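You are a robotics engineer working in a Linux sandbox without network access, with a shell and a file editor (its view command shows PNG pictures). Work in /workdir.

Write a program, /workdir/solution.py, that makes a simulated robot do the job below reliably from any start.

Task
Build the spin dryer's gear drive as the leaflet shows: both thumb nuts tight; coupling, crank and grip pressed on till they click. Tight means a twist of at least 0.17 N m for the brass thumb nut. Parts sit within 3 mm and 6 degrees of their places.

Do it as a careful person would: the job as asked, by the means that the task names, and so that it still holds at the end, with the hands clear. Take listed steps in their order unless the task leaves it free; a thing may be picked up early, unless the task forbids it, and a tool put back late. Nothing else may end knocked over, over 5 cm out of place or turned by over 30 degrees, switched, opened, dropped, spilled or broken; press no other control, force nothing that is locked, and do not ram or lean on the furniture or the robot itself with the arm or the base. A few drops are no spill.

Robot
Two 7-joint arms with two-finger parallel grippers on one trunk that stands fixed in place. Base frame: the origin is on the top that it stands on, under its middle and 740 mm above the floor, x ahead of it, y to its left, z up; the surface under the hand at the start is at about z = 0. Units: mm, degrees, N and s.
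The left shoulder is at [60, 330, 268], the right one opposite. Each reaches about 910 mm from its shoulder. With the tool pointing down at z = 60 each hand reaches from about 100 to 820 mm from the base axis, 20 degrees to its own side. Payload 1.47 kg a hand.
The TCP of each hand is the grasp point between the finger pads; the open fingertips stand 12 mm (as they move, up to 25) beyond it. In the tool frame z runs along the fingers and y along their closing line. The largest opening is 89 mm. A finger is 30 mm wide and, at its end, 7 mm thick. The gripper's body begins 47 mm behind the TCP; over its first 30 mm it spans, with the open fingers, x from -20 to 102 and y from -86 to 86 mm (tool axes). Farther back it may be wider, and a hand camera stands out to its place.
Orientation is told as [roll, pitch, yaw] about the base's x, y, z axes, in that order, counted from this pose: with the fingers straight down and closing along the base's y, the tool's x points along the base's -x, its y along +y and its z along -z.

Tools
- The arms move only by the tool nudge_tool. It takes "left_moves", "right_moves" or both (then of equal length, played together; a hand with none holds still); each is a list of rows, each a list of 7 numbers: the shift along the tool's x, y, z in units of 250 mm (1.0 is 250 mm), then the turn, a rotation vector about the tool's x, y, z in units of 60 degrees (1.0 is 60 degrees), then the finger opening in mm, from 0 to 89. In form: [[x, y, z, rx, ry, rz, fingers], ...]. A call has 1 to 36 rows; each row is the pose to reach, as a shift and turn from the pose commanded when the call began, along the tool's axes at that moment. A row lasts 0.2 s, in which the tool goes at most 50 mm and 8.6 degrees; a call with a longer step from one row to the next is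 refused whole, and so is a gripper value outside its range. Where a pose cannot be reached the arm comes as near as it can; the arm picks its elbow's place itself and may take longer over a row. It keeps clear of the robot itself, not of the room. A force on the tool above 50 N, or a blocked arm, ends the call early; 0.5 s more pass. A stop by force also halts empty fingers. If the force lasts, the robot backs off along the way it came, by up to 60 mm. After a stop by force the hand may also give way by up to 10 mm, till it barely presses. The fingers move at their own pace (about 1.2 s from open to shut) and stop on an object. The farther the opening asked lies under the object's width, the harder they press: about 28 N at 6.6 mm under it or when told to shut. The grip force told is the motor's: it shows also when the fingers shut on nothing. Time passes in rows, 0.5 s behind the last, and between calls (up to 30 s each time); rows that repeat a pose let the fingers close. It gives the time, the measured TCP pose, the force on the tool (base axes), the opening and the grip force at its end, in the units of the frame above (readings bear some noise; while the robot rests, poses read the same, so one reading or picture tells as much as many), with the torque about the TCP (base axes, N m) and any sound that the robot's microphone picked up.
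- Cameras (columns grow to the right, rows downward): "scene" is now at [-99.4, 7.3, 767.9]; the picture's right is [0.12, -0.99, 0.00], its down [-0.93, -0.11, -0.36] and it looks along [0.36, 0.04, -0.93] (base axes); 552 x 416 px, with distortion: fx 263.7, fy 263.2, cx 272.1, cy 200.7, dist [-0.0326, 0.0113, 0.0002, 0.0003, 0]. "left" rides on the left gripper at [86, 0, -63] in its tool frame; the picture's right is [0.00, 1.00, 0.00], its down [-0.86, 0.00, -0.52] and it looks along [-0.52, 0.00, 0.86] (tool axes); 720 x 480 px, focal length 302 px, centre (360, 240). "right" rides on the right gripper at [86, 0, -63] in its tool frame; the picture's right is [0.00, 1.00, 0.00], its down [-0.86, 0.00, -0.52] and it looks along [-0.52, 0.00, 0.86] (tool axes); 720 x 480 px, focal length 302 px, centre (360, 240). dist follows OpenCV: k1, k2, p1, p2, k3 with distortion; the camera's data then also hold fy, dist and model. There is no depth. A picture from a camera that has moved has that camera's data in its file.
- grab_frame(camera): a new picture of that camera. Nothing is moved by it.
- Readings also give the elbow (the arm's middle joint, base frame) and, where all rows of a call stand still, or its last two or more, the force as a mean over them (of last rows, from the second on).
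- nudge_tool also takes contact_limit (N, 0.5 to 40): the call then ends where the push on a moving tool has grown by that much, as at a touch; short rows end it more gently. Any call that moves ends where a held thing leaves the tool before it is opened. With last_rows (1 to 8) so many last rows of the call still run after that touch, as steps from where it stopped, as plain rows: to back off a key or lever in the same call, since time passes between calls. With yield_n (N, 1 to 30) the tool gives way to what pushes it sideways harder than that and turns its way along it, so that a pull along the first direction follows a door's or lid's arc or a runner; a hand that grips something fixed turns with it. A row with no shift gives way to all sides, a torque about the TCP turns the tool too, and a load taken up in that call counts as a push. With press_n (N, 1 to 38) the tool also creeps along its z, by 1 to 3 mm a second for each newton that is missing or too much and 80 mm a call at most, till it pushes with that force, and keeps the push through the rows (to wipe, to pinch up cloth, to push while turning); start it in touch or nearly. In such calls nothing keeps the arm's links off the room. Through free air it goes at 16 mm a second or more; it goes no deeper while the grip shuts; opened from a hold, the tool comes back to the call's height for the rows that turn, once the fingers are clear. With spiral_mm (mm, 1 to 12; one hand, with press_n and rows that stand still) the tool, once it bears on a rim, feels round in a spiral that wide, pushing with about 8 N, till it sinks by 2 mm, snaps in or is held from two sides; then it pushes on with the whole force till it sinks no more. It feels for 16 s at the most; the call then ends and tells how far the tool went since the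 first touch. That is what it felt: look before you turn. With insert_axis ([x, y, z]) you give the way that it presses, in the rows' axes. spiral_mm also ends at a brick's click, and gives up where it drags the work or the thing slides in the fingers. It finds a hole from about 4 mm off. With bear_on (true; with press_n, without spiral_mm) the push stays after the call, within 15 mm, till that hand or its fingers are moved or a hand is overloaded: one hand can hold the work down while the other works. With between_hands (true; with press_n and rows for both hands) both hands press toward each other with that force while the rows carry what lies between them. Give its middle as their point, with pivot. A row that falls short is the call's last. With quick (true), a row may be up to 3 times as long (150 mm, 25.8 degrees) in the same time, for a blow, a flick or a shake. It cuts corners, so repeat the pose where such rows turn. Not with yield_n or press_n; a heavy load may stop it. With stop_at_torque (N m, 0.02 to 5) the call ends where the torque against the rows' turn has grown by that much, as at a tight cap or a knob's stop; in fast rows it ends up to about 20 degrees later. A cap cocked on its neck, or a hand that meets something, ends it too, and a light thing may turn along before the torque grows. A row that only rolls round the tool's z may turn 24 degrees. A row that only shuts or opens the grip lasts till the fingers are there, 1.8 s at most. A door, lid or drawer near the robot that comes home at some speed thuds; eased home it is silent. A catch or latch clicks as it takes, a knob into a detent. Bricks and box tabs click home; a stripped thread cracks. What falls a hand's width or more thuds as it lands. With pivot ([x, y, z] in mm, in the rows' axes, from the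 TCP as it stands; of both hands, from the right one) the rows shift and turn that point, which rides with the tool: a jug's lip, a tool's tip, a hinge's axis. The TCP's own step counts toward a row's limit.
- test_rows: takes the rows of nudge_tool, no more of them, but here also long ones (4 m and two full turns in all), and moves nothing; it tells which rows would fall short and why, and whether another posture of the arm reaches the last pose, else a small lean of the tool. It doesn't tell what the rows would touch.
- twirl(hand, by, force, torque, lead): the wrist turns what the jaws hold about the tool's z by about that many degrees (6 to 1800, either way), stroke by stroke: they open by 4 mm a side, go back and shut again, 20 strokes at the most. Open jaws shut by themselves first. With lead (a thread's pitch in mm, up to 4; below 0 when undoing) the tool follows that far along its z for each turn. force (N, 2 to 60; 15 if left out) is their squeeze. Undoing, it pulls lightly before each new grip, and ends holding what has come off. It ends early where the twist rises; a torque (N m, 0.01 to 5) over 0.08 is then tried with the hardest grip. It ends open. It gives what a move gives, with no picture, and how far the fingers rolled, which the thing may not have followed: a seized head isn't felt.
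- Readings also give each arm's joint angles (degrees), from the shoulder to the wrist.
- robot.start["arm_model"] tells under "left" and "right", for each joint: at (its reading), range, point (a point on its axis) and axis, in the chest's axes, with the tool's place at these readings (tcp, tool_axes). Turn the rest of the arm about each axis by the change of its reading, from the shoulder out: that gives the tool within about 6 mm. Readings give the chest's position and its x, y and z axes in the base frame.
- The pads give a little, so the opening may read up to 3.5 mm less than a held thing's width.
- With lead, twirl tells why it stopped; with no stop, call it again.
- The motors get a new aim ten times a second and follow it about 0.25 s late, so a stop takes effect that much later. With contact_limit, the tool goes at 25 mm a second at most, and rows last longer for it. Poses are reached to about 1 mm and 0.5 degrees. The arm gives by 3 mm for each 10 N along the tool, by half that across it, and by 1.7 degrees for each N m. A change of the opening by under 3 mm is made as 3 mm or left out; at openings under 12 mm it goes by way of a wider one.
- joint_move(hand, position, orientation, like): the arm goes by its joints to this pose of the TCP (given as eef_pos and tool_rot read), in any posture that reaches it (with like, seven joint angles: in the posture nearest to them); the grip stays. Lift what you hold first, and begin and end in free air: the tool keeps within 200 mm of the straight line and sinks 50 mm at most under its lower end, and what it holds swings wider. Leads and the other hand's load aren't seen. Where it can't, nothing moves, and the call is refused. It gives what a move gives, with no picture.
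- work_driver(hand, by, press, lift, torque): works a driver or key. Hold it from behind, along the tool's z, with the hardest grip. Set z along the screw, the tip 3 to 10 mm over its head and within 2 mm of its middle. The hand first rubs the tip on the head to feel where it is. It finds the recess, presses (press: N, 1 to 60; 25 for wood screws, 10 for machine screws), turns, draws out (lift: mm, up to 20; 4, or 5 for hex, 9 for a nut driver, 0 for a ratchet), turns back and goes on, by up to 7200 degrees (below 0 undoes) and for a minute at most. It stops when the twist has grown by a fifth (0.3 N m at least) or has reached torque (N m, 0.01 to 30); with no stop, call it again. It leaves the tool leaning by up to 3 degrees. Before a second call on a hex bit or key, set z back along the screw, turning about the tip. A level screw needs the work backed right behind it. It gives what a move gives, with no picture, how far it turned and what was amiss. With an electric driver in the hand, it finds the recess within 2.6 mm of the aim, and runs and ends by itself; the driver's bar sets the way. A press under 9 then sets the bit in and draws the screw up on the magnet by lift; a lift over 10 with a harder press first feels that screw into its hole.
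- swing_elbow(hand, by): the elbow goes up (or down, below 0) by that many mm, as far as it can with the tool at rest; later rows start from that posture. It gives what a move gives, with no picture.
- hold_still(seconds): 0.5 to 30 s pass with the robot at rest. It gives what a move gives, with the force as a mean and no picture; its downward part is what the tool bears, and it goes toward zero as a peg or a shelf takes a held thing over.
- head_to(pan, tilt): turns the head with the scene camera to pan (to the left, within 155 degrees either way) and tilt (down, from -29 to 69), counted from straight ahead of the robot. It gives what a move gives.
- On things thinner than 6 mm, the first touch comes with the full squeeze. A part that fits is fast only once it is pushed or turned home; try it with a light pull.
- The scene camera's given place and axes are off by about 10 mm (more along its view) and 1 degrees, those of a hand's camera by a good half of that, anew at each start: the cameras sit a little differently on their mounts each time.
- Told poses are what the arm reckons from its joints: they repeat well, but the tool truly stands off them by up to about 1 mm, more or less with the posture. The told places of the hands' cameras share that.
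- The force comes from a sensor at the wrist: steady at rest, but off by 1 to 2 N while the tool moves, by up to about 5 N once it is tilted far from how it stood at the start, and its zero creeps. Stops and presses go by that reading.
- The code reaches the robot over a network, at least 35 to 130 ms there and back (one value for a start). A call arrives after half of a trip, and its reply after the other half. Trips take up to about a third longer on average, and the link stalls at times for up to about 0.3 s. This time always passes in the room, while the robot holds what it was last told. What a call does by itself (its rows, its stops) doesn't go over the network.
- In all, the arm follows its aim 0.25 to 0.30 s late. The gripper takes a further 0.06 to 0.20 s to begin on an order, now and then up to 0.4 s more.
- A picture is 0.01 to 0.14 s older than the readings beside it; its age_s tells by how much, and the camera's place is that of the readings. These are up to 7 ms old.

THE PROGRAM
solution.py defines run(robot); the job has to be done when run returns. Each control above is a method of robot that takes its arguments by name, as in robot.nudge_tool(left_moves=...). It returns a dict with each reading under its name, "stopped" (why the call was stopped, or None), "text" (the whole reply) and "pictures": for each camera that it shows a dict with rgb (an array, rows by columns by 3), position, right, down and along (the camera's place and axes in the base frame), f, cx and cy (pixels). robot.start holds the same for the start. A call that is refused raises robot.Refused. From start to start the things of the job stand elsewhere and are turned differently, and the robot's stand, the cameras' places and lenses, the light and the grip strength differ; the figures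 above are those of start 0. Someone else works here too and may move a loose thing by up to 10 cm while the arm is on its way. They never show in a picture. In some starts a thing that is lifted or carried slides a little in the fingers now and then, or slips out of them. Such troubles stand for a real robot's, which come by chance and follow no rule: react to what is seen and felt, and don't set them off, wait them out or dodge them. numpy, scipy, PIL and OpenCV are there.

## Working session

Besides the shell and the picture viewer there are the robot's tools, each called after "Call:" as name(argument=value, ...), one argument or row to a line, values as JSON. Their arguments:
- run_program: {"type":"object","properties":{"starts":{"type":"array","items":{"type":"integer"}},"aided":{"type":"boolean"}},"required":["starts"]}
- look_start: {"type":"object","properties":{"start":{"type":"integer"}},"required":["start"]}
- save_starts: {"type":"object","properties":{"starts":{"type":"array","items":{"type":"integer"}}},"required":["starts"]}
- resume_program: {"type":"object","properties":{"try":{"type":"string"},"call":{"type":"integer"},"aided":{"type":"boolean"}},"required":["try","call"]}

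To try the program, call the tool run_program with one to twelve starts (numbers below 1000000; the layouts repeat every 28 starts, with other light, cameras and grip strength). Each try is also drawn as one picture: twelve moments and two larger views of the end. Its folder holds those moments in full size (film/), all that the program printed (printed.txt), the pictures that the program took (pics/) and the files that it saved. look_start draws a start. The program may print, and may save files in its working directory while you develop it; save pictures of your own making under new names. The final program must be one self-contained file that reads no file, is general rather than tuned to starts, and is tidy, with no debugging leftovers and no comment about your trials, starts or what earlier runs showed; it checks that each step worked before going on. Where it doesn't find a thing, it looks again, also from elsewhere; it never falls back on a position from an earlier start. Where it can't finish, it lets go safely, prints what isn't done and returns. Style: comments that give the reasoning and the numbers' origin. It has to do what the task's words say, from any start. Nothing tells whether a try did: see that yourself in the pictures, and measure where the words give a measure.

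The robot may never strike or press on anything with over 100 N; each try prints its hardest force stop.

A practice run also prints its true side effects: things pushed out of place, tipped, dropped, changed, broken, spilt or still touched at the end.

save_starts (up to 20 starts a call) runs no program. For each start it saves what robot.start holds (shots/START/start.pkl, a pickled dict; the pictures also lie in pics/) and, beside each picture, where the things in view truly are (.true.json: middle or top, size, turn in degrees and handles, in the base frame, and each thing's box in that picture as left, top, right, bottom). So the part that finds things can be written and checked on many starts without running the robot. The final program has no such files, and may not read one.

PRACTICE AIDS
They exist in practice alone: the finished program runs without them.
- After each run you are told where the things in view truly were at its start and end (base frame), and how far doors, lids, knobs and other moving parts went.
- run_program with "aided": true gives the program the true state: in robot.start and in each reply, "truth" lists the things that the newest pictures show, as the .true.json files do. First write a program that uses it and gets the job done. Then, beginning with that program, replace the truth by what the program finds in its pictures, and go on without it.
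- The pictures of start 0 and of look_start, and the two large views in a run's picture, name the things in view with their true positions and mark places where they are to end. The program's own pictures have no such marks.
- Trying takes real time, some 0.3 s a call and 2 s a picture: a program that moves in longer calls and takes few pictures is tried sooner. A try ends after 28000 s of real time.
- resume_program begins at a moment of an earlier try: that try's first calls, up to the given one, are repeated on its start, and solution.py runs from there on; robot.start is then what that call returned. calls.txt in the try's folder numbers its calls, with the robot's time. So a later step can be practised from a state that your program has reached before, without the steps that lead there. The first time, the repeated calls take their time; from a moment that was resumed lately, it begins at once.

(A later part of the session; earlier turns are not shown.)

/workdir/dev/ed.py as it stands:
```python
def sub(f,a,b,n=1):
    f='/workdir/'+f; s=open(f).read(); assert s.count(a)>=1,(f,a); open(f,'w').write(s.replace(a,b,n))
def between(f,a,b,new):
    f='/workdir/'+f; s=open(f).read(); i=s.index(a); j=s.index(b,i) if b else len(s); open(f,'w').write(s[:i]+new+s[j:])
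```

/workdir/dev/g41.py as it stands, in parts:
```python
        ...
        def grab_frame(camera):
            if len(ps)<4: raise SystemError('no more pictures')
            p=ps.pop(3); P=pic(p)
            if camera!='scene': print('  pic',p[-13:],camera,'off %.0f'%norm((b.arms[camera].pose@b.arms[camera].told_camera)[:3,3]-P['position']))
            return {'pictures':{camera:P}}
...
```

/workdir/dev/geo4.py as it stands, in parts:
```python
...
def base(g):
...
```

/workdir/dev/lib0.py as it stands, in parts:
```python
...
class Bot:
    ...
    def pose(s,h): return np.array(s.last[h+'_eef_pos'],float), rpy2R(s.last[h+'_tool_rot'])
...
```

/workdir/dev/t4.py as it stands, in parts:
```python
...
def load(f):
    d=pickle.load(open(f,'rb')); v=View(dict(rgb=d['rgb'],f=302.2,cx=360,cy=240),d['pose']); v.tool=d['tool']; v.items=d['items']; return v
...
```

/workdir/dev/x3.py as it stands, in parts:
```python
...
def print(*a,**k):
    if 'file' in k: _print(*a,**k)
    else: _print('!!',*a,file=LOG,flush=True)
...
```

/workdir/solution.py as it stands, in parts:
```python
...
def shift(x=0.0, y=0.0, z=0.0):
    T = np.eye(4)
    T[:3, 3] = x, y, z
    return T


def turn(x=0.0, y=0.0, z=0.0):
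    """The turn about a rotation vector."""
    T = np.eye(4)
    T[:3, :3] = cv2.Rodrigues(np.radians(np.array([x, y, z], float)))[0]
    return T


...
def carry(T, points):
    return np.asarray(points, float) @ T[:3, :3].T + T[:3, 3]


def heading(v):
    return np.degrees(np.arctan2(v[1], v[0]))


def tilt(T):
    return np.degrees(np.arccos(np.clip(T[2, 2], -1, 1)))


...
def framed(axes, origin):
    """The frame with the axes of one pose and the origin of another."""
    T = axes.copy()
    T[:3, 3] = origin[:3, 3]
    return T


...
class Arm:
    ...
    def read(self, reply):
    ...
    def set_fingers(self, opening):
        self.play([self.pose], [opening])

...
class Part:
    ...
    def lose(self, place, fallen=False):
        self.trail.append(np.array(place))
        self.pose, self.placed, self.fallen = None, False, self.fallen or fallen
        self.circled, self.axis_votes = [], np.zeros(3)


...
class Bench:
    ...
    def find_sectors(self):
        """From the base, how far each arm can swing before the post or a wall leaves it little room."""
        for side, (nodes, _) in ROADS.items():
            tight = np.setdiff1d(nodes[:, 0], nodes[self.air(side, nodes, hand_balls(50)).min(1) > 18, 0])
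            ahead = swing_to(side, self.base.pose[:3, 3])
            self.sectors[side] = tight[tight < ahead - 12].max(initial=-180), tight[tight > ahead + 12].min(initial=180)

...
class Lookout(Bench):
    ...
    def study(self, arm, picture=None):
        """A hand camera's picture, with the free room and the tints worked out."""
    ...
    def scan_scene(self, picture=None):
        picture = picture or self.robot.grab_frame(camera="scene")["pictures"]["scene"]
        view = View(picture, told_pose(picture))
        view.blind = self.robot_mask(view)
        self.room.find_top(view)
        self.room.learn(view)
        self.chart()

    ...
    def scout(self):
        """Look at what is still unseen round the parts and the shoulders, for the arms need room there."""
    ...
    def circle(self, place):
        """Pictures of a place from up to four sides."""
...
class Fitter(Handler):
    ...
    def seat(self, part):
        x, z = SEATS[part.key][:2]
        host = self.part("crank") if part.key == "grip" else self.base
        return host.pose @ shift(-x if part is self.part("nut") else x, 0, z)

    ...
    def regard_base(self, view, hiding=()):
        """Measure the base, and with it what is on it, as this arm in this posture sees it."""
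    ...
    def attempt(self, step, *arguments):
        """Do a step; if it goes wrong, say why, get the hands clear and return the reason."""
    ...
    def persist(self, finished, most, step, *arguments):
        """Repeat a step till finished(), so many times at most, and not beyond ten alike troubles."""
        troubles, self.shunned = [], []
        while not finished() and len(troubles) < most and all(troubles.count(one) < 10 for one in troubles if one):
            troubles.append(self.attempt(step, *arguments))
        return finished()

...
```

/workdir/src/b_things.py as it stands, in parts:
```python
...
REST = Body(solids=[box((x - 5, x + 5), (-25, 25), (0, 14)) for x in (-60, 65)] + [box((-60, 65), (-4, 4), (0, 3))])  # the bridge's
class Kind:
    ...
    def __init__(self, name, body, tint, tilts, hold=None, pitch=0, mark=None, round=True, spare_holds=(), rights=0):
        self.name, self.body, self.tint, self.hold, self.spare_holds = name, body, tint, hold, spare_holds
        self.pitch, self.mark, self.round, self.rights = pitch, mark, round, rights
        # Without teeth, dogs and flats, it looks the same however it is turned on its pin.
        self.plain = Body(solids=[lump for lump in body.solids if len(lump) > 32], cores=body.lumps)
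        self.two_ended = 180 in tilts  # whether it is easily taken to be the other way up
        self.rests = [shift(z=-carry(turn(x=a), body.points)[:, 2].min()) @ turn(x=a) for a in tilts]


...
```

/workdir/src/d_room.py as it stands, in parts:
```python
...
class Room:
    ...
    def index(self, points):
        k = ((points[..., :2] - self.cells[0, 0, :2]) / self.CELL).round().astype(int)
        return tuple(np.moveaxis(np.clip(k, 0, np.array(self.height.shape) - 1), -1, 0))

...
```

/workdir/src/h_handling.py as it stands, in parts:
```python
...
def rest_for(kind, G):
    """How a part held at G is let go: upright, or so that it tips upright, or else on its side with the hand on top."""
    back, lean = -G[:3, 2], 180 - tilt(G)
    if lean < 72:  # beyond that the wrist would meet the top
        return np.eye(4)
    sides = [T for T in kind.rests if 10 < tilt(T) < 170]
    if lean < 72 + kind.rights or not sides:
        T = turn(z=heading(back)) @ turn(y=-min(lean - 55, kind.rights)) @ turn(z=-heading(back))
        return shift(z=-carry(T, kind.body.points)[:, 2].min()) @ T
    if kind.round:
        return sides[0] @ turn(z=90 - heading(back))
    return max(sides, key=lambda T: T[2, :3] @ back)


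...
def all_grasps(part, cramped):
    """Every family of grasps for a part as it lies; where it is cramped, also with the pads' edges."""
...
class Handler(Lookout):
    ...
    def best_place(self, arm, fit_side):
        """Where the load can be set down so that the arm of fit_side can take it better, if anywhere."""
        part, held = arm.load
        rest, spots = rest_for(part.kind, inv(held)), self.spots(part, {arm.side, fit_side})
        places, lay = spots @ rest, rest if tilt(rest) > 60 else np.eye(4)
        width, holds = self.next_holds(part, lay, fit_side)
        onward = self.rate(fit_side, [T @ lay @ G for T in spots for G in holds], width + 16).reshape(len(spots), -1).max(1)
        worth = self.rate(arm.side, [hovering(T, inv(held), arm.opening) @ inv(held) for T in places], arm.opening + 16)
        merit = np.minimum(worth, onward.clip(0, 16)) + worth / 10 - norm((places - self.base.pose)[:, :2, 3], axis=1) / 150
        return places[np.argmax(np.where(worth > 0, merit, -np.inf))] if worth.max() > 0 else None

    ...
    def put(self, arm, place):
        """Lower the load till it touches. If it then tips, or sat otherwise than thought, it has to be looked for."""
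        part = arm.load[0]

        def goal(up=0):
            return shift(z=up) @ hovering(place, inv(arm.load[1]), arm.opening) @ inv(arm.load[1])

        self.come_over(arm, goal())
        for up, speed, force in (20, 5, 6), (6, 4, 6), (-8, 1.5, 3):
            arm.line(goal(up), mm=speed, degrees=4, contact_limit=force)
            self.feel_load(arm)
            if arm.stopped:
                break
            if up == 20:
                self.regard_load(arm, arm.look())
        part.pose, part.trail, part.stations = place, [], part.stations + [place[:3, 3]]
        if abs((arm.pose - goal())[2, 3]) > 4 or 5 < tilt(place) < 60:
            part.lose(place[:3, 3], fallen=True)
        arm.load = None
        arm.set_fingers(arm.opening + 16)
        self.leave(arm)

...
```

```bash
cd /workdir; cat src/f_bench.py; cat src/y_run.py; cat dev/build.sh
```

```text
# ---------------------------------------------------------------------------------------------
# The bench: what stands where, and safe ways for the arms between it
# ---------------------------------------------------------------------------------------------

class Part:
    def __init__(self, key):
        self.key, self.kind, self.body = key, KINDS[key], KINDS[key].body
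        self.pose = None  # None while it is in a hand or not found
        self.trail = []  # where it was, or seemed to be, since it was last taken or set down
        self.stations = []  # where it has been set down
        self.circled = []  # the places that were looked at from all round since it was lost
        self.lay = None  # its pose when it was last taken
        self.fallen = False  # whether it may have come to rest in an unusual way
        self.placed = False  # whether it is on its pin
        self.done = False
        self.attempts = 0  # at mounting it or setting it down, since it was last taken
        self.axis_votes = np.zeros(3)  # which way its axis points, by the looks since it was last lost or taken
        self.votes = 0j  # how its mark is turned on the base: one pitch is a full turn of this number

    @property
    def last_place(self):
        return self.trail[-1] if self.trail else None

    @property
    def telling(self):
        """The edges by which it is known from above: of the bridge its holes, unless it stands on its edge."""
        on_edge = abs(self.pose[2, 1]) > 0.9 and self.pose[2, 3] < 25
        return HOLES if self.key == "bridge" and not on_edge else self.body

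    def lose(self, place, fallen=False):
        self.trail.append(np.array(place))
        self.pose, self.placed, self.fallen = None, False, self.fallen or fallen
        self.circled, self.axis_votes = [], np.zeros(3)


def above(T, by):
    """Backed off from a tool pose, half way between straight up and back along the fingers."""
    way = np.array([0, 0, 1]) - T[:3, 2]
    return shift(*by * way / norm(way)) @ T


def distance(a, b):
    """Between postures, in degrees of the shoulder's swing; the wrist's joints move less bulk."""
    return norm((a - b) * [1, 1, 1, 0.7, 0.4, 0.4, 0.25], axis=-1)


def sweep(corners):
    """Postures every 2 degrees along a way by the joints."""
    return np.vstack([np.linspace(a, b, int(distance(a, b) / 2) + 2) for a, b in zip(corners, corners[1:])])


def road_map(side):
    """A lattice of postures with the fingers down, and the links between neighbours."""
    reaches, heights = (190, 250, 330, 430, 540, 640), (150, 210, 280, 350, 420)
    ahead, _ = postures(side, [shift(*SHOULDER[side][:2]) @ shift(min(reach, 810 - 0.6 * z), 0, z) @ turn(x=180)
                               for reach in reaches for z in heights])  # high up it reaches less far
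    bearings, rolls = range(-168, 169, 12), range(-150, 151, 60)
    nodes = np.array([[bearing, q[1], 0, q[3], 0, q[5], roll] for bearing in bearings for roll in rolls for q in ahead])
    index = np.arange(len(nodes)).reshape(len(bearings), len(rolls), len(reaches), len(heights))
    return nodes, np.vstack([np.c_[np.delete(index, 0, k).ravel(), np.delete(index, -1, k).ravel()] for k in range(4)])


ROADS = {side: road_map(side) for side in SHOULDER}
BUMP = Body(cores=[drum(80, -80, 80, n=12)])  # stands for whatever unseen thing a hand has met


class Bench:
    ROOMY = 25.0  # mm of air that make a way through the room safe; more earns nothing
    RISE = 80.0  # from this far above, the hand comes down to its work in a straight line

    def __init__(self, robot):
        self.robot = robot
        self.arms = {side: Arm(robot, side) for side in SHOULDER}
        self.room = Room()
        self.base = Part("base")
        self.base_fits = []  # its poses as measured so far
        self.parts = [Part(key) for key in ORDER]
        self.rest = []  # (body, pose) of the bridge's rest, once seen
        self.bumps = []  # (body, pose) of what was met on the way
        self.planned = []  # (body, pose) of parts that are taken to be mounted already, for thinking ahead
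        self.sectors = {side: (-180, 180) for side in SHOULDER}  # within which each shoulder swings freely
        self.errand = None  # the (side, tool pose) last set out for
        self.shunned = []  # those that proved hard to get to

    def other(self, arm):
        return self.arms["left" if arm.side == "right" else "right"]

    def loaded_arm(self):
        return next((arm for arm in self.arms.values() if arm.load), None)

    def things(self, but=()):
        found = [(p.body, p.pose) for p in [self.base] + self.parts if p.pose is not None and p not in but]
        return found + self.rest + self.planned

    def hand(self, arm):
        """The balls of a hand as it is now, with its load."""
        balls = hand_balls(max(arm.opening, 12))
        if arm.load:
            part, held = arm.load
            corners = carry(held, np.vstack([v[::max(1, len(v) // 12)] for v in part.body.lumps]))
            balls = np.vstack([balls, np.c_[corners, np.full(len(corners), 2.0)]])
        return balls

    def air(self, side, Q, hand, but=(), close=False):
        """The air round each ball in each posture; the other arm's column counts, not its links.

        In close work things are known to a millimetre, so air round the fingers counts fourfold.
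        """
        middles, radii = arm_balls(side, Q, hand)

        def gaps(things, middles=middles, radii=radii):
            flat = middles.reshape(-1, 3)
            least = np.min([body.distance(carry(inv(T), flat)) for body, T in things], axis=0)
            return least.reshape(middles.shape[:2]) - radii

        air = middles[..., 2] - radii
        # At work the fingertips may all but touch the top; on the way, a part may have been put anywhere.
        air = np.where(radii > 15, 2, 50) * air if close else air - 40
        if self.things(but):
            air = np.minimum(air, gaps(self.things(but)) * (np.where(radii > 15, 2, 4) if close else 1))
        air = np.minimum(air, self.room.distance(middles) - radii)
        air[:, UPPER_ARM] = np.inf  # it stays above all but the leaflet, and far from that
        air = np.minimum(air, self.room.inside(self.room.walls, middles) - radii)
        air = np.minimum(air, gaps([thing for thing in STAND if thing[0] is not COLUMNS[side]] + self.bumps * (not close)))
        own = norm(middles[:, WRIST, None] - middles[:, None, UPPER_ARM], axis=-1) - radii[UPPER_ARM]
        air[:, WRIST] = np.min([air[:, WRIST], own.min(2) - radii[WRIST],
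                                gaps([(COLUMNS[side], np.eye(4))], middles[:, WRIST], radii[WRIST])], axis=0)
        return air

    def find_sectors(self):
        """From the base, how far each arm can swing before the post or a wall leaves it little room."""
        for side, (nodes, _) in ROADS.items():
            tight = np.setdiff1d(nodes[:, 0], nodes[self.air(side, nodes, hand_balls(50)).min(1) > 18, 0])
            ahead = swing_to(side, self.base.pose[:3, 3])
            self.sectors[side] = tight[tight < ahead - 12].max(initial=-180), tight[tight > ahead + 12].min(initial=180)

    def cut_off(self, side, swings):
        return (swings < self.sectors[side][0]) | (swings > self.sectors[side][1])

    def between(self, side, Q, hand, Q_other, hand_other):
        """The air from each ball of one arm, in each posture, to the other arm in any of its postures."""
        a, ra = arm_balls(side, Q, hand)
        b, rb = arm_balls("left" if side == "right" else "right", Q_other, hand_other)
        gaps = [KDTree(b[:, sized].reshape(-1, 3)).query(a, distance_upper_bound=300)[0] - rb[sized].max()
                for sized in (rb < 10, (rb >= 10) & (rb < 30), (rb >= 30) & (rb < 50), rb >= 50)]
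        return np.min(gaps, axis=0) - ra

    def rate(self, side, goals, openings, but=()):
        """The worth of working at each tool pose: about the air there and on the way down, in mm."""
        hand = np.vstack([hand_balls(opening) for opening in np.atleast_1d(openings)])
        Q, reached = postures(side, [above(T, up * self.RISE) for T in goals for up in (0, 0.25, 1)])
        air = np.full(len(Q), -999.0)
        if reached.any():
            air[reached] = self.air(side, Q[reached], hand, but, close=True).min(1)
            # The robot itself keeps its hand 23 mm off its columns.
            middles, radii = arm_balls(side, Q[reached], hand)
            for column in COLUMNS.values():
                gaps = column.distance(middles[:, WRIST].reshape(-1, 3)).reshape(len(middles), -1) - radii[WRIST]
                air[reached] = np.minimum(air[reached], 2 * (gaps.min(1) - 24))
        air = np.minimum(air.reshape(-1, 3).min(1), self.ROOMY)
        # Prefer joints far from their ends, an arm that isn't stretched and a wrist that is bent.
        ends = np.minimum(Q - LOWEST, HIGHEST - Q)[:, [3, 5, 6]] - [0, 0, 10]
        slack = np.c_[ends, Q[:, 3] - 55, np.abs(Q[:, 5]) - 20].min(1).reshape(-1, 3).min(1)
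        ease = np.interp(slack, [-20, 0, 20], [0.1, 0.4, 1]) * np.where(self.cut_off(side, Q[::3, 0]), 0.3, 1)
        worth = np.where(air > 0, air * ease + slack / 100 + 0.3, air)
        for shunned_side, U in self.shunned:
            alike = [side == shunned_side and norm(T[:3, 3] - U[:3, 3]) < 30 and norm(turn_of(inv(U) @ T)) < 35
                     for T in goals]
            worth = np.where(alike, 0.2 * worth - 1, worth)
        return worth

    def route(self, arm, goal=None, parking=None, round_other=True):
        """Postures that lead through free air to the posture goal.

        Or, given what it costs to stay at each posture of the road map, to one of them.
        """
        side, hand, other = arm.side, self.hand(arm), self.other(arm)
        nodes, links = ROADS[side]
        back, up, first, last = len(nodes) + np.arange(4)  # out of a corner there may be no way but back or up
        raised = postures(side, shift(z=120) @ arm.pose, like=arm.joints)[0]
        nodes = np.vstack([nodes, arm.came_from, raised, arm.joints, arm.joints if goal is None else goal])

        def air_round(Q):
            air = self.air(side, Q, hand)
            if round_other:
                air = np.minimum(air, self.between(side, Q, hand, other.joints, self.hand(other)))
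            return air, arm_balls(side, Q, hand)[0]

        ends = list(zip(*air_round(nodes[first:])))

        def toll(Q):
            """The factor on a way's length. Its ends may be tight; away from them each ball is to get clear."""
            air, middles = air_round(Q)
            due = np.min([there - 2 + 0.1 * norm(middles - at, axis=2) for there, at in ends], axis=0)
            lack = (np.minimum(due, self.ROOMY) - air).max(1).clip(0)
            fall = middles[:, -1, 2].clip(150) / 150 if arm.load else 1  # a part that slips from high up bounces far
            return fall ** 2 + (lack / 4) ** 2 + 1e5 * (lack > 18)

        def cost(a, b):
            return toll(sweep(nodes[[a, b]])).max() * distance(nodes[a], nodes[b])

        if goal is not None and toll(sweep(nodes[first:])).max() < 1.5:
            return nodes[first:]
        tolls = np.r_[toll(nodes[:first]), 1, 1]
        near = [(end, k) for end in (back, up, first, last)[:3 if goal is None else 4]
                for k in np.argsort(distance(nodes[end], nodes[:back]) * tolls[:back])[:20]]
        links = np.vstack([links, near, (back, first), (up, first)])
        costs = tolls[links].max(1) * distance(*nodes[links.T])
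        known = np.zeros(len(links), bool)
        if goal is None:
            links = np.vstack([links, np.c_[np.full(back, last), np.arange(back)]])
            costs, known = np.r_[costs, parking + 1], np.r_[known, np.ones(back, bool)]
        number = {frozenset(link): k for k, link in enumerate(links.tolist())}
        while True:  # only the links of the best way are looked at closely
            graph = csr_matrix((costs + 1e-6, links.T), (len(nodes),) * 2)
            total, onward = dijkstra(graph, directed=False, indices=last, return_predecessors=True)
            if total[first] > 2e4:
                raise Blocked(f"the {side} arm finds no free way")
            way = [first]
            while way[-1] != last:
                way.append(onward[way[-1]])
            used = [number[frozenset(link)] for link in zip(way, way[1:])]
            if known[used].all():
                break
            for k in [k for k in used if not known[k]]:
                costs[k], known[k] = cost(*links[k]), True
        way, run, short = way[:-1] if goal is None else way, np.cumsum(np.r_[0, costs[used]]), [0]
        while short[-1] < len(way) - 1:  # cut the corners that can be cut
            a = short[-1]
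            short.append(next(b for b in range(len(way) - 1, a, -1)
                              if b == a + 1 or cost(way[a], way[b]) < run[b] - run[a] + 10))
        return nodes[[way[k] for k in short]]

    def make_room(self, arm, Q, cornered=False):
        """Move the other arm out of the way of these postures of arm; if it is cornered, less air will do."""
        idle = self.other(arm)

        def apart(P, Q):
            return self.between(idle.side, P, self.hand(idle), Q, self.hand(arm)).min(1)

        if apart(idle.joints, Q) > (15 if cornered else 35):
            return
        room = apart(ROADS[idle.side][0], Q[np.linspace(0, len(Q) - 1, 12).astype(int)])
        parking = np.interp(room, [10, 15, 50, 150], [1e5, 3000, 60, 0])
        try:
            route = self.route(idle, parking=parking)
        except Blocked:
            if not cornered:
                raise
            route = self.route(idle, parking=parking, round_other=False)
            self.make_room(idle, sweep(route))  # arm itself bars the way out, so it has to stand back first
        self.follow(idle, route)
        if apart(idle.joints, Q) < 8:
            raise Blocked(f"the {idle.side} arm can't make room")

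    def follow(self, arm, route):
        for goal in route[1:]:
            start = arm.joints
            if np.abs(goal - start).max() < 0.5:
                continue
            arm.came_from = start
            # joint_move takes only legs that keep near their straight line.
            legs = int(np.abs((goal - start) / [55, 40, 90, 60, 90, 70, 400]).max()) + 1
            if arm.load:  # in short legs it stays slow, so that a part that slips is not flung away
                legs += int(distance(start, goal) / 8)
            for q in np.linspace(start, goal, legs + 1)[1:]:
                try:
                    arm.joint_move(q)
                except self.robot.Refused:
                    arm.trace(q)
                aim = frames(arm.side, q)[2][0]
                if "force" in (arm.stopped or ""):
                    ahead = (aim - arm.pose)[:3, 3]
                    self.bumps.append((BUMP, shift(*carry(arm.pose, (0, 0, -70)) + 150 * ahead / (norm(ahead) + 1))))
                if arm.stopped or arm.off(aim):
                    raise Blocked(f"the {arm.side} arm did not get there: {arm.stopped or 'out of reach'}")

    def travel(self, arm, goal, up=0.0):
        """Go through free air to up above goal, with room made for going on down."""
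        self.errand = arm.side, goal
        over, there = postures(arm.side, [above(goal, up), goal])[0]
        route = self.route(arm, over, round_other=False)
        try:
            self.make_room(arm, sweep([*route, there]))
        except Blocked:  # the other arm is cornered: it is enough if it clears the goal
            self.make_room(arm, sweep([over, there]), cornered=True)
            route = self.route(arm, over)
        self.follow(arm, route)


def run(robot):
    fitter = Fitter(robot)
    fitter.build()
    fitter.let_go()
    undone = [part.kind.name for part in fitter.parts if not part.done]
    if not fitter.aimed:
        undone.append("turning the crank to its place")
    print("Not done: " + ", ".join(undone) if undone else "The gear drive is built.")
#!/bin/bash
# usage: build.sh [dev files...]
cd /workdir; cat src/[a-y]_*.py "$@" > solution.py; python -c "import ast;ast.parse(open('/workdir/solution.py').read())"
```

Call:
save_starts(
  starts=[250],
)

```text
shots/250: start.pkl, pics/000_scene.true.json, pics/000_right.true.json, pics/000_left.true.json
```

```bash
cd /workdir; cat > /tmp/e1.py <<'E'
exec(open('dev/ed.py').read())
sub('src/b_things.py','''        self.rests = [shift(z=-carry(turn(x=a), body.points)[:, 2].min()) @ turn(x=a) for a in tilts]
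''','''        self.rests = [self.grounded(turn(x=a)) for a in tilts]

    def grounded(self, T):
        return shift(z=-carry(T, self.body.points)[:, 2].min()) @ T
''')
sub('src/h_handling.py','''        T = turn(z=heading(back)) @ turn(y=-min(lean - 55, kind.rights)) @ turn(z=-heading(back))
        return shift(z=-carry(T, kind.body.points)[:, 2].min()) @ T
    if kind.round:
        return sides[0] @ turn(z=90 - heading(back))
    return max(sides, key=lambda T: T[2, :3] @ back)
''','''        return kind.grounded(turn(z=heading(back)) @ turn(y=-min(lean - 55, kind.rights)) @ turn(z=-heading(back)))
    if kind.round:
        return sides[0] @ turn(z=90 - heading(back))
    if abs(back[1]) < 0.2:  # the crank, taken up off its back: once turned by over 25 degrees, it rolls on by itself
        return kind.grounded(turn(x=130))
    return max(sides, key=lambda T: T[2, :3] @ back)


def outcome(kind, rest):
    """How a part comes to lie that is let go in that pose."""
    if tilt(rest) < 60:
        return np.eye(4)
    return rest if kind.round else max(kind.rests, key=lambda T: T[2, :3] @ rest[2, :3])
''')
sub('src/h_handling.py','''places, lay = spots @ rest, rest if tilt(rest) > 60 else np.eye(4)''','''places, lay = spots @ rest, outcome(part.kind, rest)''')
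sub('src/h_handling.py','''> 4 or 5 < tilt(place) < 60:''','''> 4 or abs(tilt(place) - tilt(outcome(part.kind, place))) > 5:''')
E
python3 /tmp/e1.py; cat > dev/x9.py <<'E'

# ---- development only: go on from a resumed moment with the state set by hand
def run(robot):
    s0=pickle.load(open('/workdir/shots/%d/start.pkl'%START,'rb'))
    now=robot.hold_still(seconds=0.5); pics={}; truth=[]
    for c in('scene','left','right'):
        r=robot.grab_frame(camera=c); pics.update(r['pictures']); truth+=r.get('truth') or []
    class R:
        Refused=robot.Refused; start={**s0,**now,'pictures':pics,'time_s':0,'truth':truth}
        def __getattr__(s,n): return getattr(robot,n)
    for t in truth: log(t)
    r=Spy(R()); b=Dev(r); BENCH.append(b)
    try:
        import json,glob
        t=[t for f in glob.glob('/workdir/shots/%d/pics/*.true.json'%START) for t in (lambda j:j if isinstance(j,list) else j['things'])(json.load(open(f))) if 'base' in t['name']][0]
        b.base.pose=shift(*t['centre'][:2])@turn(z=t['yaw'])
        for p in b.parts[:DONE]: p.pose=b.seat(p); p.placed=p.done=True
        b.survey=lambda:None
        b.scan_scene(pics['scene']); views=[b.study(a,pics[k]) for k,a in b.arms.items()]
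        for a in b.arms.values(): a.set_fingers(50)
        b.parts[DONE].pose=shift(*LOST)
        b.attempt(b.search,views); b.parts[DONE].lose(np.array(LOST,float),True)
        for _ in range(3): b.scan_scene(); b.scout()
        b.surveyed=True; b.find_sectors(); b.rest=[(REST,RESTPOSE)]
        b.regard_base(b.circle(b.base.pose[:3,3])[-1])
        for part in b.parts[DONE:]:
            if not b.persist(lambda: part.done, 14, b.advance, part): break
            part.pose = framed(part.pose, b.seat(part))
    except Exception: _print('\n'.join(l for l in traceback.format_exc().split('\n') if '^^' not in l)[-900:])
    _print('done:',sum(p.done for p in b.parts),'troubles',getattr(b,'troubles',0),'cpu %.0f'%time.process_time())
E
python3 - <<'E'
import json,glob
for f in glob.glob('/workdir/shots/250/pics/*scene.true.json'):
    j=json.load(open(f)); 
    for t in (j if isinstance(j,list) else j['things']):
        if 'base' in t['name'] or 'rest' in t['name'] or 'bridge' in t['name']: print(t)
E
dev/build.sh; cat > /tmp/t1.py <<'E'
exec(open('/workdir/solution.py').read())
np.set_printoptions(precision=1,suppress=True,linewidth=200)
p=Part('crank'); p.fallen=True
for roll in (0,5,-10):
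    p.pose=p.kind.grounded(turn(y=-19.9)@turn(x=180+roll)); print(tilt(p.pose),carry(p.pose,p.body.middle))
    for cr in (False,True):
        for w,H,D in all_grasps(p,cr):
            print(cr,w,len(H),D.min())
            if not cr and roll==0:
                for G,d in zip(H,D): print('   ',G[:3,3],'lean %.0f'%(180-tilt(p.pose@G)),'rest %.0f'%tilt(rest_for(p.kind,G)),'then %.0f'%(180-tilt(rest_for(p.kind,G)@G)),round(d,1))
E
python3 /tmp/t1.py
```

```text
{'name': 'silver bridge plate', 'centre': [330.0, -443.0, 18.0], 'size': [206.0, 32.0, 7.0], 'yaw': -78.0, 'tilt': 0, 'foot_top_z': [14.0, 21.0], 'box': [263, 183, 270, 193]}
{'name': 'bridge rest', 'centre': [330.0, -445.0, 7.0], 'size': [135.0, 50.0, 14.0], 'yaw': -78.0, 'tilt': 0, 'foot_top_z': [0.0, 14.0]}
160.10000000000002 [33.6 -0.   7.8]
False 24 22 18.3
    [  6.9   0.  -14.2] lean 21 rest 130 then 61 18.9
    [  3.9   0.  -14.5] lean 14 rest 130 then 58 18.6
    [  0.1   0.  -14.8] lean 7 rest 130 then 55 18.4
    [ -1.7   0.  -14.3] lean 0 rest 130 then 53 18.6
    [  1.7   0.  -13.6] lean 7 rest 130 then 51 19.4
    [  4.1   0.  -13.1] lean 14 rest 130 then 50 19.4
    [  8.6   0.  -12.1] lean 21 rest 130 then 50 18.4
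    [  7.2   0.  -13.1] lean 28 rest 130 then 50 18.3
    [  4.6   0.  -13.9] lean 35 rest 130 then 52 18.3
    [  1.8   0.  -14.7] lean 42 rest 130 then 53 18.6
    [ -1.    0.  -14.8] lean 49 rest 130 then 56 18.4
    [ -4.    0.  -14.9] lean 56 rest 130 then 59 18.8
    [  1.8  -0.  -14.7] lean 42 rest 130 then 53 18.6
    [  4.6  -0.  -13.9] lean 35 rest 130 then 52 18.3
    [  7.2  -0.  -13.1] lean 28 rest 130 then 50 18.3
    [  8.6  -0.  -12.1] lean 21 rest 130 then 50 18.4
    [  4.1  -0.  -13.1] lean 14 rest 130 then 50 19.4
    [  1.7  -0.  -13.6] lean 7 rest 130 then 51 19.4
    [ -1.7   0.  -14.3] lean 0 rest 130 then 53 18.6
    [  0.1  -0.  -14.8] lean 7 rest 130 then 55 18.4
    [  3.9  -0.  -14.5] lean 14 rest 130 then 58 18.6
    [  6.9  -0.  -14.2] lean 21 rest 130 then 61 18.9
True 24 56 18.3
159.50619459233963 [33.5  1.6  7.9]
False 24 23 18.6
True 24 53 18.6
157.820093768079 [33.5 -3.3  8.3]
False 24 23 19.5
True 24 49 19.5
```

```bash
cd /workdir; python3 - <<'E'
exec(open('dev/ed.py').read())
s=open('dev/x9.py').read()
a=s.index("        import json,glob"); b=s.index("        for p in b.parts[:DONE]")
s=s[:a]+"        b.base.pose=BASEPOSE\n"+s[b:]
open('dev/x9.py','w').write(s)
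open('dev/x9a.py','w').write("\nSTART,DONE,LOST=250,8,(246,-550,8); BASEPOSE=shift(365,-248.3)@turn(z=-82.8); RESTPOSE=shift(330,-443)@turn(z=-78)\n")
E
dev/build.sh dev/x_common.py dev/x3.py dev/x9.py dev/x9a.py; sed -n 355,400p runs/057_start250/calls.txt | awk '{printf "%s:%s ", $1, substr($4,1,1)}'
```

```text
355:n 356:n 357:j 358:j 359:j 360:j 361:j 362:j 363:n 364:g 365:j 366:g 367:j 368:g 369:j 370:j 371:j 372:j 373:j 374:g 375:j 376:j 377:j 378:j 379:j 380:j 381:j 382:j 383:j 384:j 385:j 386:g 387:n 388:j 389:j 390:j 391:j 392:g 393:n 394:n 395:n 396:n 397:n 398:j 399:j 400:n 
```

Call:
resume_program(
  try="057_start250",
  call=387,
  aided=true,
)

```text
start 250: the program ran to its end; ended at 852 s after 7 calls; force stops 0; side effects: none; picture: runs/059_start250/film.png
truly, at the start (base frame, mm): red pinion middle [103.0, -165.0, 28.0], turned -77.0 degrees; white double gear middle [329.0, -14.0, 16.0], turned -58.0 degrees; black spacer middle [541.0, -255.0, 7.0], turned 76.0 degrees; yellow crank gear middle [225.0, -171.0, 31.0], turned -156.0 degrees; silver bridge plate middle [330.0, -443.0, 18.0], turned -78.0 degrees; brass thumb nut middle [460.0, -371.0, 7.0], turned 49.0 degrees; brass thumb nut middle [454.0, -439.0, 7.0], turned 89.0 degrees; green coupling middle [531.0, -510.0, 8.0], turned -114.0 degrees; black crank grip middle [253.0, -361.0, 11.0], turned 120.0 degrees; bridge rest middle [330.0, -445.0, 7.0], turned -78.0 degrees; gear drive leaflet middle [671.0, -143.0, 133.0], turned -83.0 degrees; yellow spares bin middle [497.0, -806.0, 35.0], turned -88.0 degrees
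truly, at the end (base frame, mm): white double gear middle [366.0, -254.0, 28.0], turned -144.0 degrees; yellow crank gear middle [361.0, -218.0, 54.0], turned 48.0 degrees; silver bridge plate middle [365.0, -249.0, 48.0], turned -83.0 degrees; brass thumb nut middle [354.0, -161.0, 58.0], turned -125.0 degrees; yellow spares bin middle [343.0, 314.0, 35.0], turned -80.0 degrees; yellow spares bin middle [562.0, 332.0, 35.0], turned -85.0 degrees
Traceback (most recent call last):
  File "solution.py", line 2483, in run
    for _ in range(3): b.scan_scene(); b.scout()
  File "solution.py", line 1394, in scout
    arm, shown = self.go_to_look(points, cells, likely)
  File "solution.py", line 1420, in go_to_look
    raise Trouble("no hand can get anywhere to look")
<run_path>.Trouble: no hand can get anywhere to look

done: 8 troubles 1 cpu 50
```

```bash
cd /workdir; cat runs/059_start250/log.txt | cut -c1-250 | tail -22; python3 - <<'E'
exec(open('dev/ed.py').read())
sub('dev/x9.py',"start={**s0,**now,'pictures':pics,'time_s':0,'truth':truth}","start={**s0,'truth':truth}")
sub('dev/x9.py',"        b.scan_scene(pics['scene']);","        b.scan_scene(s0['pictures']['scene']); [b.study(a,s0['pictures'][k]) for k,a in b.arms.items()]; [a.read(now) for a in b.arms.values()]\n        b.scan_scene(pics['scene']);")
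E
dev/build.sh dev/x_common.py dev/x3.py dev/x9.py dev/x9a.py
```

```text
{'name': 'yellow spares bin', 'centre': [343.0, 314.0, 35.0], 'size': [110.0, 160.0, 70.0], 'yaw': -80.0, 'tilt': 0, 'foot_top_z': [0.0, 70.0]}
{'name': 'yellow spares bin', 'centre': [562.0, 332.0, 35.0], 'size': [110.0, 160.0, 70.0], 'yaw': -85.0, 'tilt': 0, 'foot_top_z': [0.0, 70.0]}
{'name': 'white double gear', 'centre': [366.0, -254.0, 28.0], 'size': [51.0, 51.0, 32.0], 'yaw': -144.0, 'tilt': 0, 'foot_top_z': [12.0, 44.0]}
{'name': 'black spacer', 'centre': [361.0, -218.0, 17.0], 'size': [18.0, 18.0, 13.0], 'yaw': 173.0, 'tilt': 0, 'foot_top_z': [10.0, 23.0]}
{'name': 'yellow crank gear', 'centre': [361.0, -218.0, 54.0], 'size': [57.0, 57.0, 62.0], 'yaw': 48.0, 'tilt': 0, 'foot_top_z': [23.0, 85.0]}
{'name': 'silver bridge plate', 'centre': [365.0, -249.0, 48.0], 'size': [206.0, 32.0, 7.0], 'yaw': -83.0, 'tilt': 0, 'foot_top_z': [45.0, 52.0]}
{'name': 'brass thumb nut', 'centre': [354.0, -161.0, 58.0], 'size': [25.0, 24.0, 13.0], 'yaw': -125.0, 'tilt': 0, 'foot_top_z': [52.0, 65.0]}
{'name': 'brass thumb nut', 'centre': [376.0, -335.0, 58.0], 'size': [25.0, 24.0, 13.0], 'yaw': -155.0, 'tilt': 0, 'foot_top_z': [52.0, 65.0]}
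{'name': 'green coupling', 'centre': [370.0, -288.0, 67.0], 'size': [22.0, 22.0, 16.0], 'yaw': 8.0, 'tilt': 0, 'foot_top_z': [59.0, 75.0]}
{'name': 'black crank grip', 'centre': [253.0, -361.0, 11.0], 'size': [22.0, 22.0, 38.0], 'yaw': 120.0, 'tilt': 90, 'foot_top_z': [0.0, 22.0]}
{'name': 'yellow spares bin', 'centre': [562.0, 332.0, 35.0], 'size': [110.0, 160.0, 70.0], 'yaw': -85.0, 'tilt': 0, 'foot_top_z': [0.0, 70.0]}
{'name': 'white double gear', 'centre': [366.0, -254.0, 28.0], 'size': [51.0, 51.0, 32.0], 'yaw': -144.0, 'tilt': 0, 'foot_top_z': [12.0, 44.0]}
{'name': 'yellow crank gear', 'centre': [361.0, -218.0, 54.0], 'size': [57.0, 57.0, 62.0], 'yaw': 48.0, 'tilt': 0, 'foot_top_z': [23.0, 85.0]}
{'name': 'silver bridge plate', 'centre': [365.0, -249.0, 48.0], 'size': [206.0, 32.0, 7.0], 'yaw': -83.0, 'tilt': 0, 'foot_top_z': [45.0, 52.0]}
{'name': 'brass thumb nut', 'centre': [354.0, -161.0, 58.0], 'size': [25.0, 24.0, 13.0], 'yaw': -125.0, 'tilt': 0, 'foot_top_z': [52.0, 65.0]}
{'name': 'yellow spares bin', 'centre': [343.0, 314.0, 35.0], 'size': [110.0, 160.0, 70.0], 'yaw': -80.0, 'tilt': 0, 'foot_top_z': [0.0, 70.0]}
{'name': 'yellow spares bin', 'centre': [562.0, 332.0, 35.0], 'size': [110.0, 160.0, 70.0], 'yaw': -85.0, 'tilt': 0, 'foot_top_z': [0.0, 70.0]}
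#1 nudge l1[0 0 0 0 0 0 50] | t824 -106.3 -183.3 419.8 / -0.1 0 161.9 F 0.1 0.3 -0.2 Tz 0.0 w 50.0 0.0   
#2 nudge r1[0 0 0 0 0 0 50] | t825 379.6 224.4 329.9 / -0.1 0.2 180 F 0.7 -0.5 0 Tz 0.0 w 49.6 0.0   
SEARCH
!! no hand can get anywhere to look
#3 grab_ camera=scene 
```

Call:
resume_program(
  try="057_start250",
  call=387,
  aided=true,
)

```text
start 250: the program ran to its end; ended at 1327 s after 271 calls; force stops 0; side effects: none; picture: runs/060_start250/film.png
truly, at the start (base frame, mm): red pinion middle [103.0, -165.0, 28.0], turned -77.0 degrees; white double gear middle [329.0, -14.0, 16.0], turned -58.0 degrees; black spacer middle [541.0, -255.0, 7.0], turned 76.0 degrees; yellow crank gear middle [225.0, -171.0, 31.0], turned -156.0 degrees; silver bridge plate middle [330.0, -443.0, 18.0], turned -78.0 degrees; brass thumb nut middle [460.0, -371.0, 7.0], turned 49.0 degrees; brass thumb nut middle [454.0, -439.0, 7.0], turned 89.0 degrees; green coupling middle [531.0, -510.0, 8.0], turned -114.0 degrees; black crank grip middle [253.0, -361.0, 11.0], turned 120.0 degrees; bridge rest middle [330.0, -445.0, 7.0], turned -78.0 degrees; gear drive leaflet middle [671.0, -143.0, 133.0], turned -83.0 degrees; yellow spares bin middle [497.0, -806.0, 35.0], turned -88.0 degrees
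truly, at the end (base frame, mm): white double gear middle [366.0, -255.0, 28.0], turned -122.0 degrees; yellow crank gear middle [361.0, -218.0, 54.0], turned 41.0 degrees; silver bridge plate middle [365.0, -249.0, 48.0], turned -83.0 degrees; brass thumb nut middle [354.0, -161.0, 58.0], turned -125.0 degrees; brass thumb nut middle [376.0, -335.0, 58.0], turned -155.0 degrees; green coupling middle [370.0, -288.0, 67.0], turned -43.0 degrees; grey crank middle [358.0, -188.0, 93.0], turned -84.0 degrees; black crank grip middle [354.0, -156.0, 104.0], turned 17.0 degrees; gear drive leaflet middle [671.0, -143.0, 133.0], turned -83.0 degrees; bridge rest middle [330.0, -445.0, 7.0], turned -78.0 degrees
done: 10 troubles 0 cpu 69
```

```bash
cd /workdir; grep -v '^#\|^{' runs/060_start250/log.txt | cut -c1-200 | head -60; uptime
```

```text
SEARCH
  found base[ 365. -248.] crank[ 246. -550.] grip[ 262. -379.]t90
CIRCLE [ 365. -248.    0.]
  base [ 364.9 -248.4   -0.1] y-82.5 t0.0 m0.62 pinion:0(0.00) white:0(0.00) yellow:16(0.14)
CIRCLE [ 246. -550.    8.]
  FREE crank 0.66 [ 272.  -599.2   15.6] y124.5 t159.6 on base [ 335.6 -138.1   15.7] y-153.1 t159.6 TRUTH d[-0.1 -0.5  0.1] y-56.0 t160 z[-24.0, 40.0] 4s
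TAKE crank right [  2.8  -0.  -14.5] lean 179 rate 25.6 cpu 38
  seen crank [ 273.1 -600.4   15.6] y124.6 t159.6 d [ 1.1 -1.2] m0.62 TRUTH d[ 1.  -1.8  0.1] y-56.0 t160 z[-24.0, 40.0]
  seen crank [ 274.1 -602.3   15.6] y124.0 t159.6 d [ 1.  -1.9] m0.44 TRUTH d[ 2.3 -3.5  0.1] y-56.0 t160 z[-24.0, 40.0]
  held [ 3.1  0.3 14.6] m0.45 TRUTH d[ -6.2   7.3 -76.9] y-56.0 t160 z[53.0, 117.0]
SETDOWN crank left
  load [ 3.1  0.3 14.6] [ 0. -0. -0.] m0.43 TRUTH d[-4.2 -1.2  1.3] y-144.0 t130 z[11.0, 55.0]
CIRCLE [337. -47.  26.]
  FREE crank 0.55 [336.7 -40.3  12. ] y40.9 t90.0 on base [-210.    -0.7   12.1] y123.4 t90.0 TRUTH d[-1.2 -0.6 -0.5] y-139.0 t90 z[-4.0, 26.0] 5s
TAKE crank right [59.9 21.4 38.6] lean 62 rate 25.6 cpu 51
  seen crank [337.  -40.3  12. ] y40.5 t90.0 d [0.3 0. ] m0.61 TRUTH d[-0.8 -0.8 -0.5] y-139.0 t90 z[-4.0, 26.0]
  seen crank [338.2 -41.3  12. ] y40.3 t90.0 d [ 1.2 -1. ] m0.69 TRUTH d[ 0.3 -1.9 -0.5] y-139.0 t90 z[-4.0, 26.0]
  held [-24.9  60.5  33.1] m0.71 TRUTH d[-11.9  13.  -77.5] y-139.0 t90 z[73.0, 103.0]
SETDOWN crank left
  load [-25.2  60.4  33.3] [-0.  0. -0.] m0.67 TRUTH d[0.3 0.1 1.6] y-145.0 t1 z[17.0, 56.0]
TAKE crank right [ 0.   0.  28.4] lean 0 rate 15.0 cpu 55
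  seen crank [337.1 -47.2   0. ] y35.4 t0.0 d [ 0.5 -0.2] m0.51 TRUTH d[-0.3 -1.4 -0.2] y-145.0 t0 z[0.0, 38.0]
  seen crank [337.2 -46.6   0. ] y35.5 t0.0 d [0.1 0.6] m0.42 TRUTH d[-0.3 -0.8 -0.2] y-145.0 t0 z[0.0, 38.0]
  held [ 0.1 -0.1 27.9] m0.43 TRUTH d[ -0.3  -0.8 -80.2] y-144.0 t0 z[80.0, 118.0]
MOUNT crank spin 196 rate 24.8
  load [ 0.1 -0.1 27.9] [-0.  0. -0.] m0.52 TRUTH d[-0.6 -0.3 -0.3] y-67.0 t0 z[97.0, 135.0]
  base [ 364.5 -248.3    0. ] y-82.5 t0.0 m0.66 pinion:0(0.00) white:0(0.00) yellow:16(0.10)
  insert to z 101.9
  gap 1.6 side [0.  0.8]
TAKE grip left [ 0.  19.3 38.3] lean 69 rate 9.8 cpu 59
  seen grip [ 262.6 -377.8   10.9] y-149.5 t90.0 d [0.9 1. ] m0.84 TRUTH d[ 0.  -0.5 -0.1] y120.0 t90 z[0.0, 22.0]
  seen grip [ 262.4 -377.6   10.9] y-149.7 t90.0 d [-0.2  0.2] m0.89 TRUTH d[-0.2 -0.3 -0.1] y120.0 t90 z[0.0, 22.0]
  held [-27.5  -0.   31.6] m0.67 TRUTH d[  7.7 -12.  -76. ] y-4.0 t90 z[76.0, 98.0]
SETDOWN grip left
  load [-27.7  -0.   31.7] [ 0.  0. -0.] m0.83 TRUTH d[ 0.5 -0.2  0.7] y-162.0 t0 z[19.0, 57.0]
TAKE grip right [ 0.   0.  40.5] lean 0 rate 17.0 cpu 64
  seen grip [360.1 -60.7   0. ] y108.4 t0.0 d [ 0.1 -0.7] m0.76 TRUTH d[ 0.1 -0.7 -0.1] y-162.0 t0 z[0.0, 38.0]
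  seen grip [360.3 -60.7   0. ] y111.7 t0.0 d [0.2 0. ] m0.63 TRUTH d[ 0.3 -0.7 -0.1] y-162.0 t0 z[0.0, 38.0]
  held [-0.8  0.1 40.1] m0.53 TRUTH d[  0.4  -0.5 -80.1] y-162.0 t0 z[80.0, 118.0]
MOUNT grip spin 195 rate 25.5
  load [-0.8  0.1 41. ] [-0.  0. -0.] m0.61 TRUTH d[-0.  -0.1 -0.6] y19.0 t0 z[122.0, 160.0]
  base [ 365.3 -248.3    0. ] y-82.4 t0.0 m0.64 pinion:0(0.00) white:0(0.00) yellow:16(0.07)
  crank [0. 0. 0.] y-179.7 t3.0 m0.59
  insert to z 124.3
  gap 2.8 side [ 0.6 -1.1]
  base [ 365.2 -248.5    0. ] y-82.5 t0.0 m0.73 pinion:0(0.00) white:0(0.00) yellow:16(0.05)
  crank [-0.1 -0.   0. ] y-180.0 t3.3 m0.69
  INSPECT grip [-0.2 -0.6  3.3] y-164.7 t0.8 m0.75 TRUTH d[ 0.5 -0.7 -0.8] y16.0 t1 z[86.0, 125.0]
PRESS grip
  base [ 365.  -248.6    0. ] y-82.5 t0.0 m0.68 pinion:0(0.00) white:0(0.00) yellow:16(0.03)
  crank [-0.2 -0.   0. ] y180.0 t1.3 m0.65
  INSPECT grip [ 0.1 -0.6  0.2] y-164.7 t0.1 m0.76 TRUTH d[ 0.7 -1.3 -1.7] y16.0 t1 z[86.0, 125.0]
 00:00:51 up 56 min,  0 users,  load average: 0.14, 0.08, 0.08
```

```bash
cd /workdir; dev/build.sh; cp solution.py /tmp/solution_061.py; diff /tmp/solution_056.py solution.py; python3 -m pyflakes solution.py 2>/dev/null | head
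```

```text
201c201,204
<         self.rests = [shift(z=-carry(turn(x=a), body.points)[:, 2].min()) @ turn(x=a) for a in tilts]
---
>         self.rests = [self.grounded(turn(x=a)) for a in tilts]
> 
>     def grounded(self, T):
>         return shift(z=-carry(T, self.body.points)[:, 2].min()) @ T
1506,1507c1509
<         T = turn(z=heading(back)) @ turn(y=-min(lean - 55, kind.rights)) @ turn(z=-heading(back))
<         return shift(z=-carry(T, kind.body.points)[:, 2].min()) @ T
---
>         return kind.grounded(turn(z=heading(back)) @ turn(y=-min(lean - 55, kind.rights)) @ turn(z=-heading(back)))
1509a1512,1513
>     if abs(back[1]) < 0.2:  # the crank, taken up off its back: once turned by over 25 degrees, it rolls on by itself
>         return kind.grounded(turn(x=130))
1512a1517,1523
> def outcome(kind, rest):
>     """How a part comes to lie that is let go in that pose."""
>     if tilt(rest) < 60:
>         return np.eye(4)
>     return rest if kind.round else max(kind.rests, key=lambda T: T[2, :3] @ rest[2, :3])
> 
> 
1789c1800
<         places, lay = spots @ rest, rest if tilt(rest) > 60 else np.eye(4)
---
>         places, lay = spots @ rest, outcome(part.kind, rest)
1824c1835
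<         if abs((arm.pose - goal())[2, 3]) > 4 or 5 < tilt(place) < 60:
---
>         if abs((arm.pose - goal())[2, 3]) > 4 or abs(tilt(place) - tilt(outcome(part.kind, place))) > 5:
```

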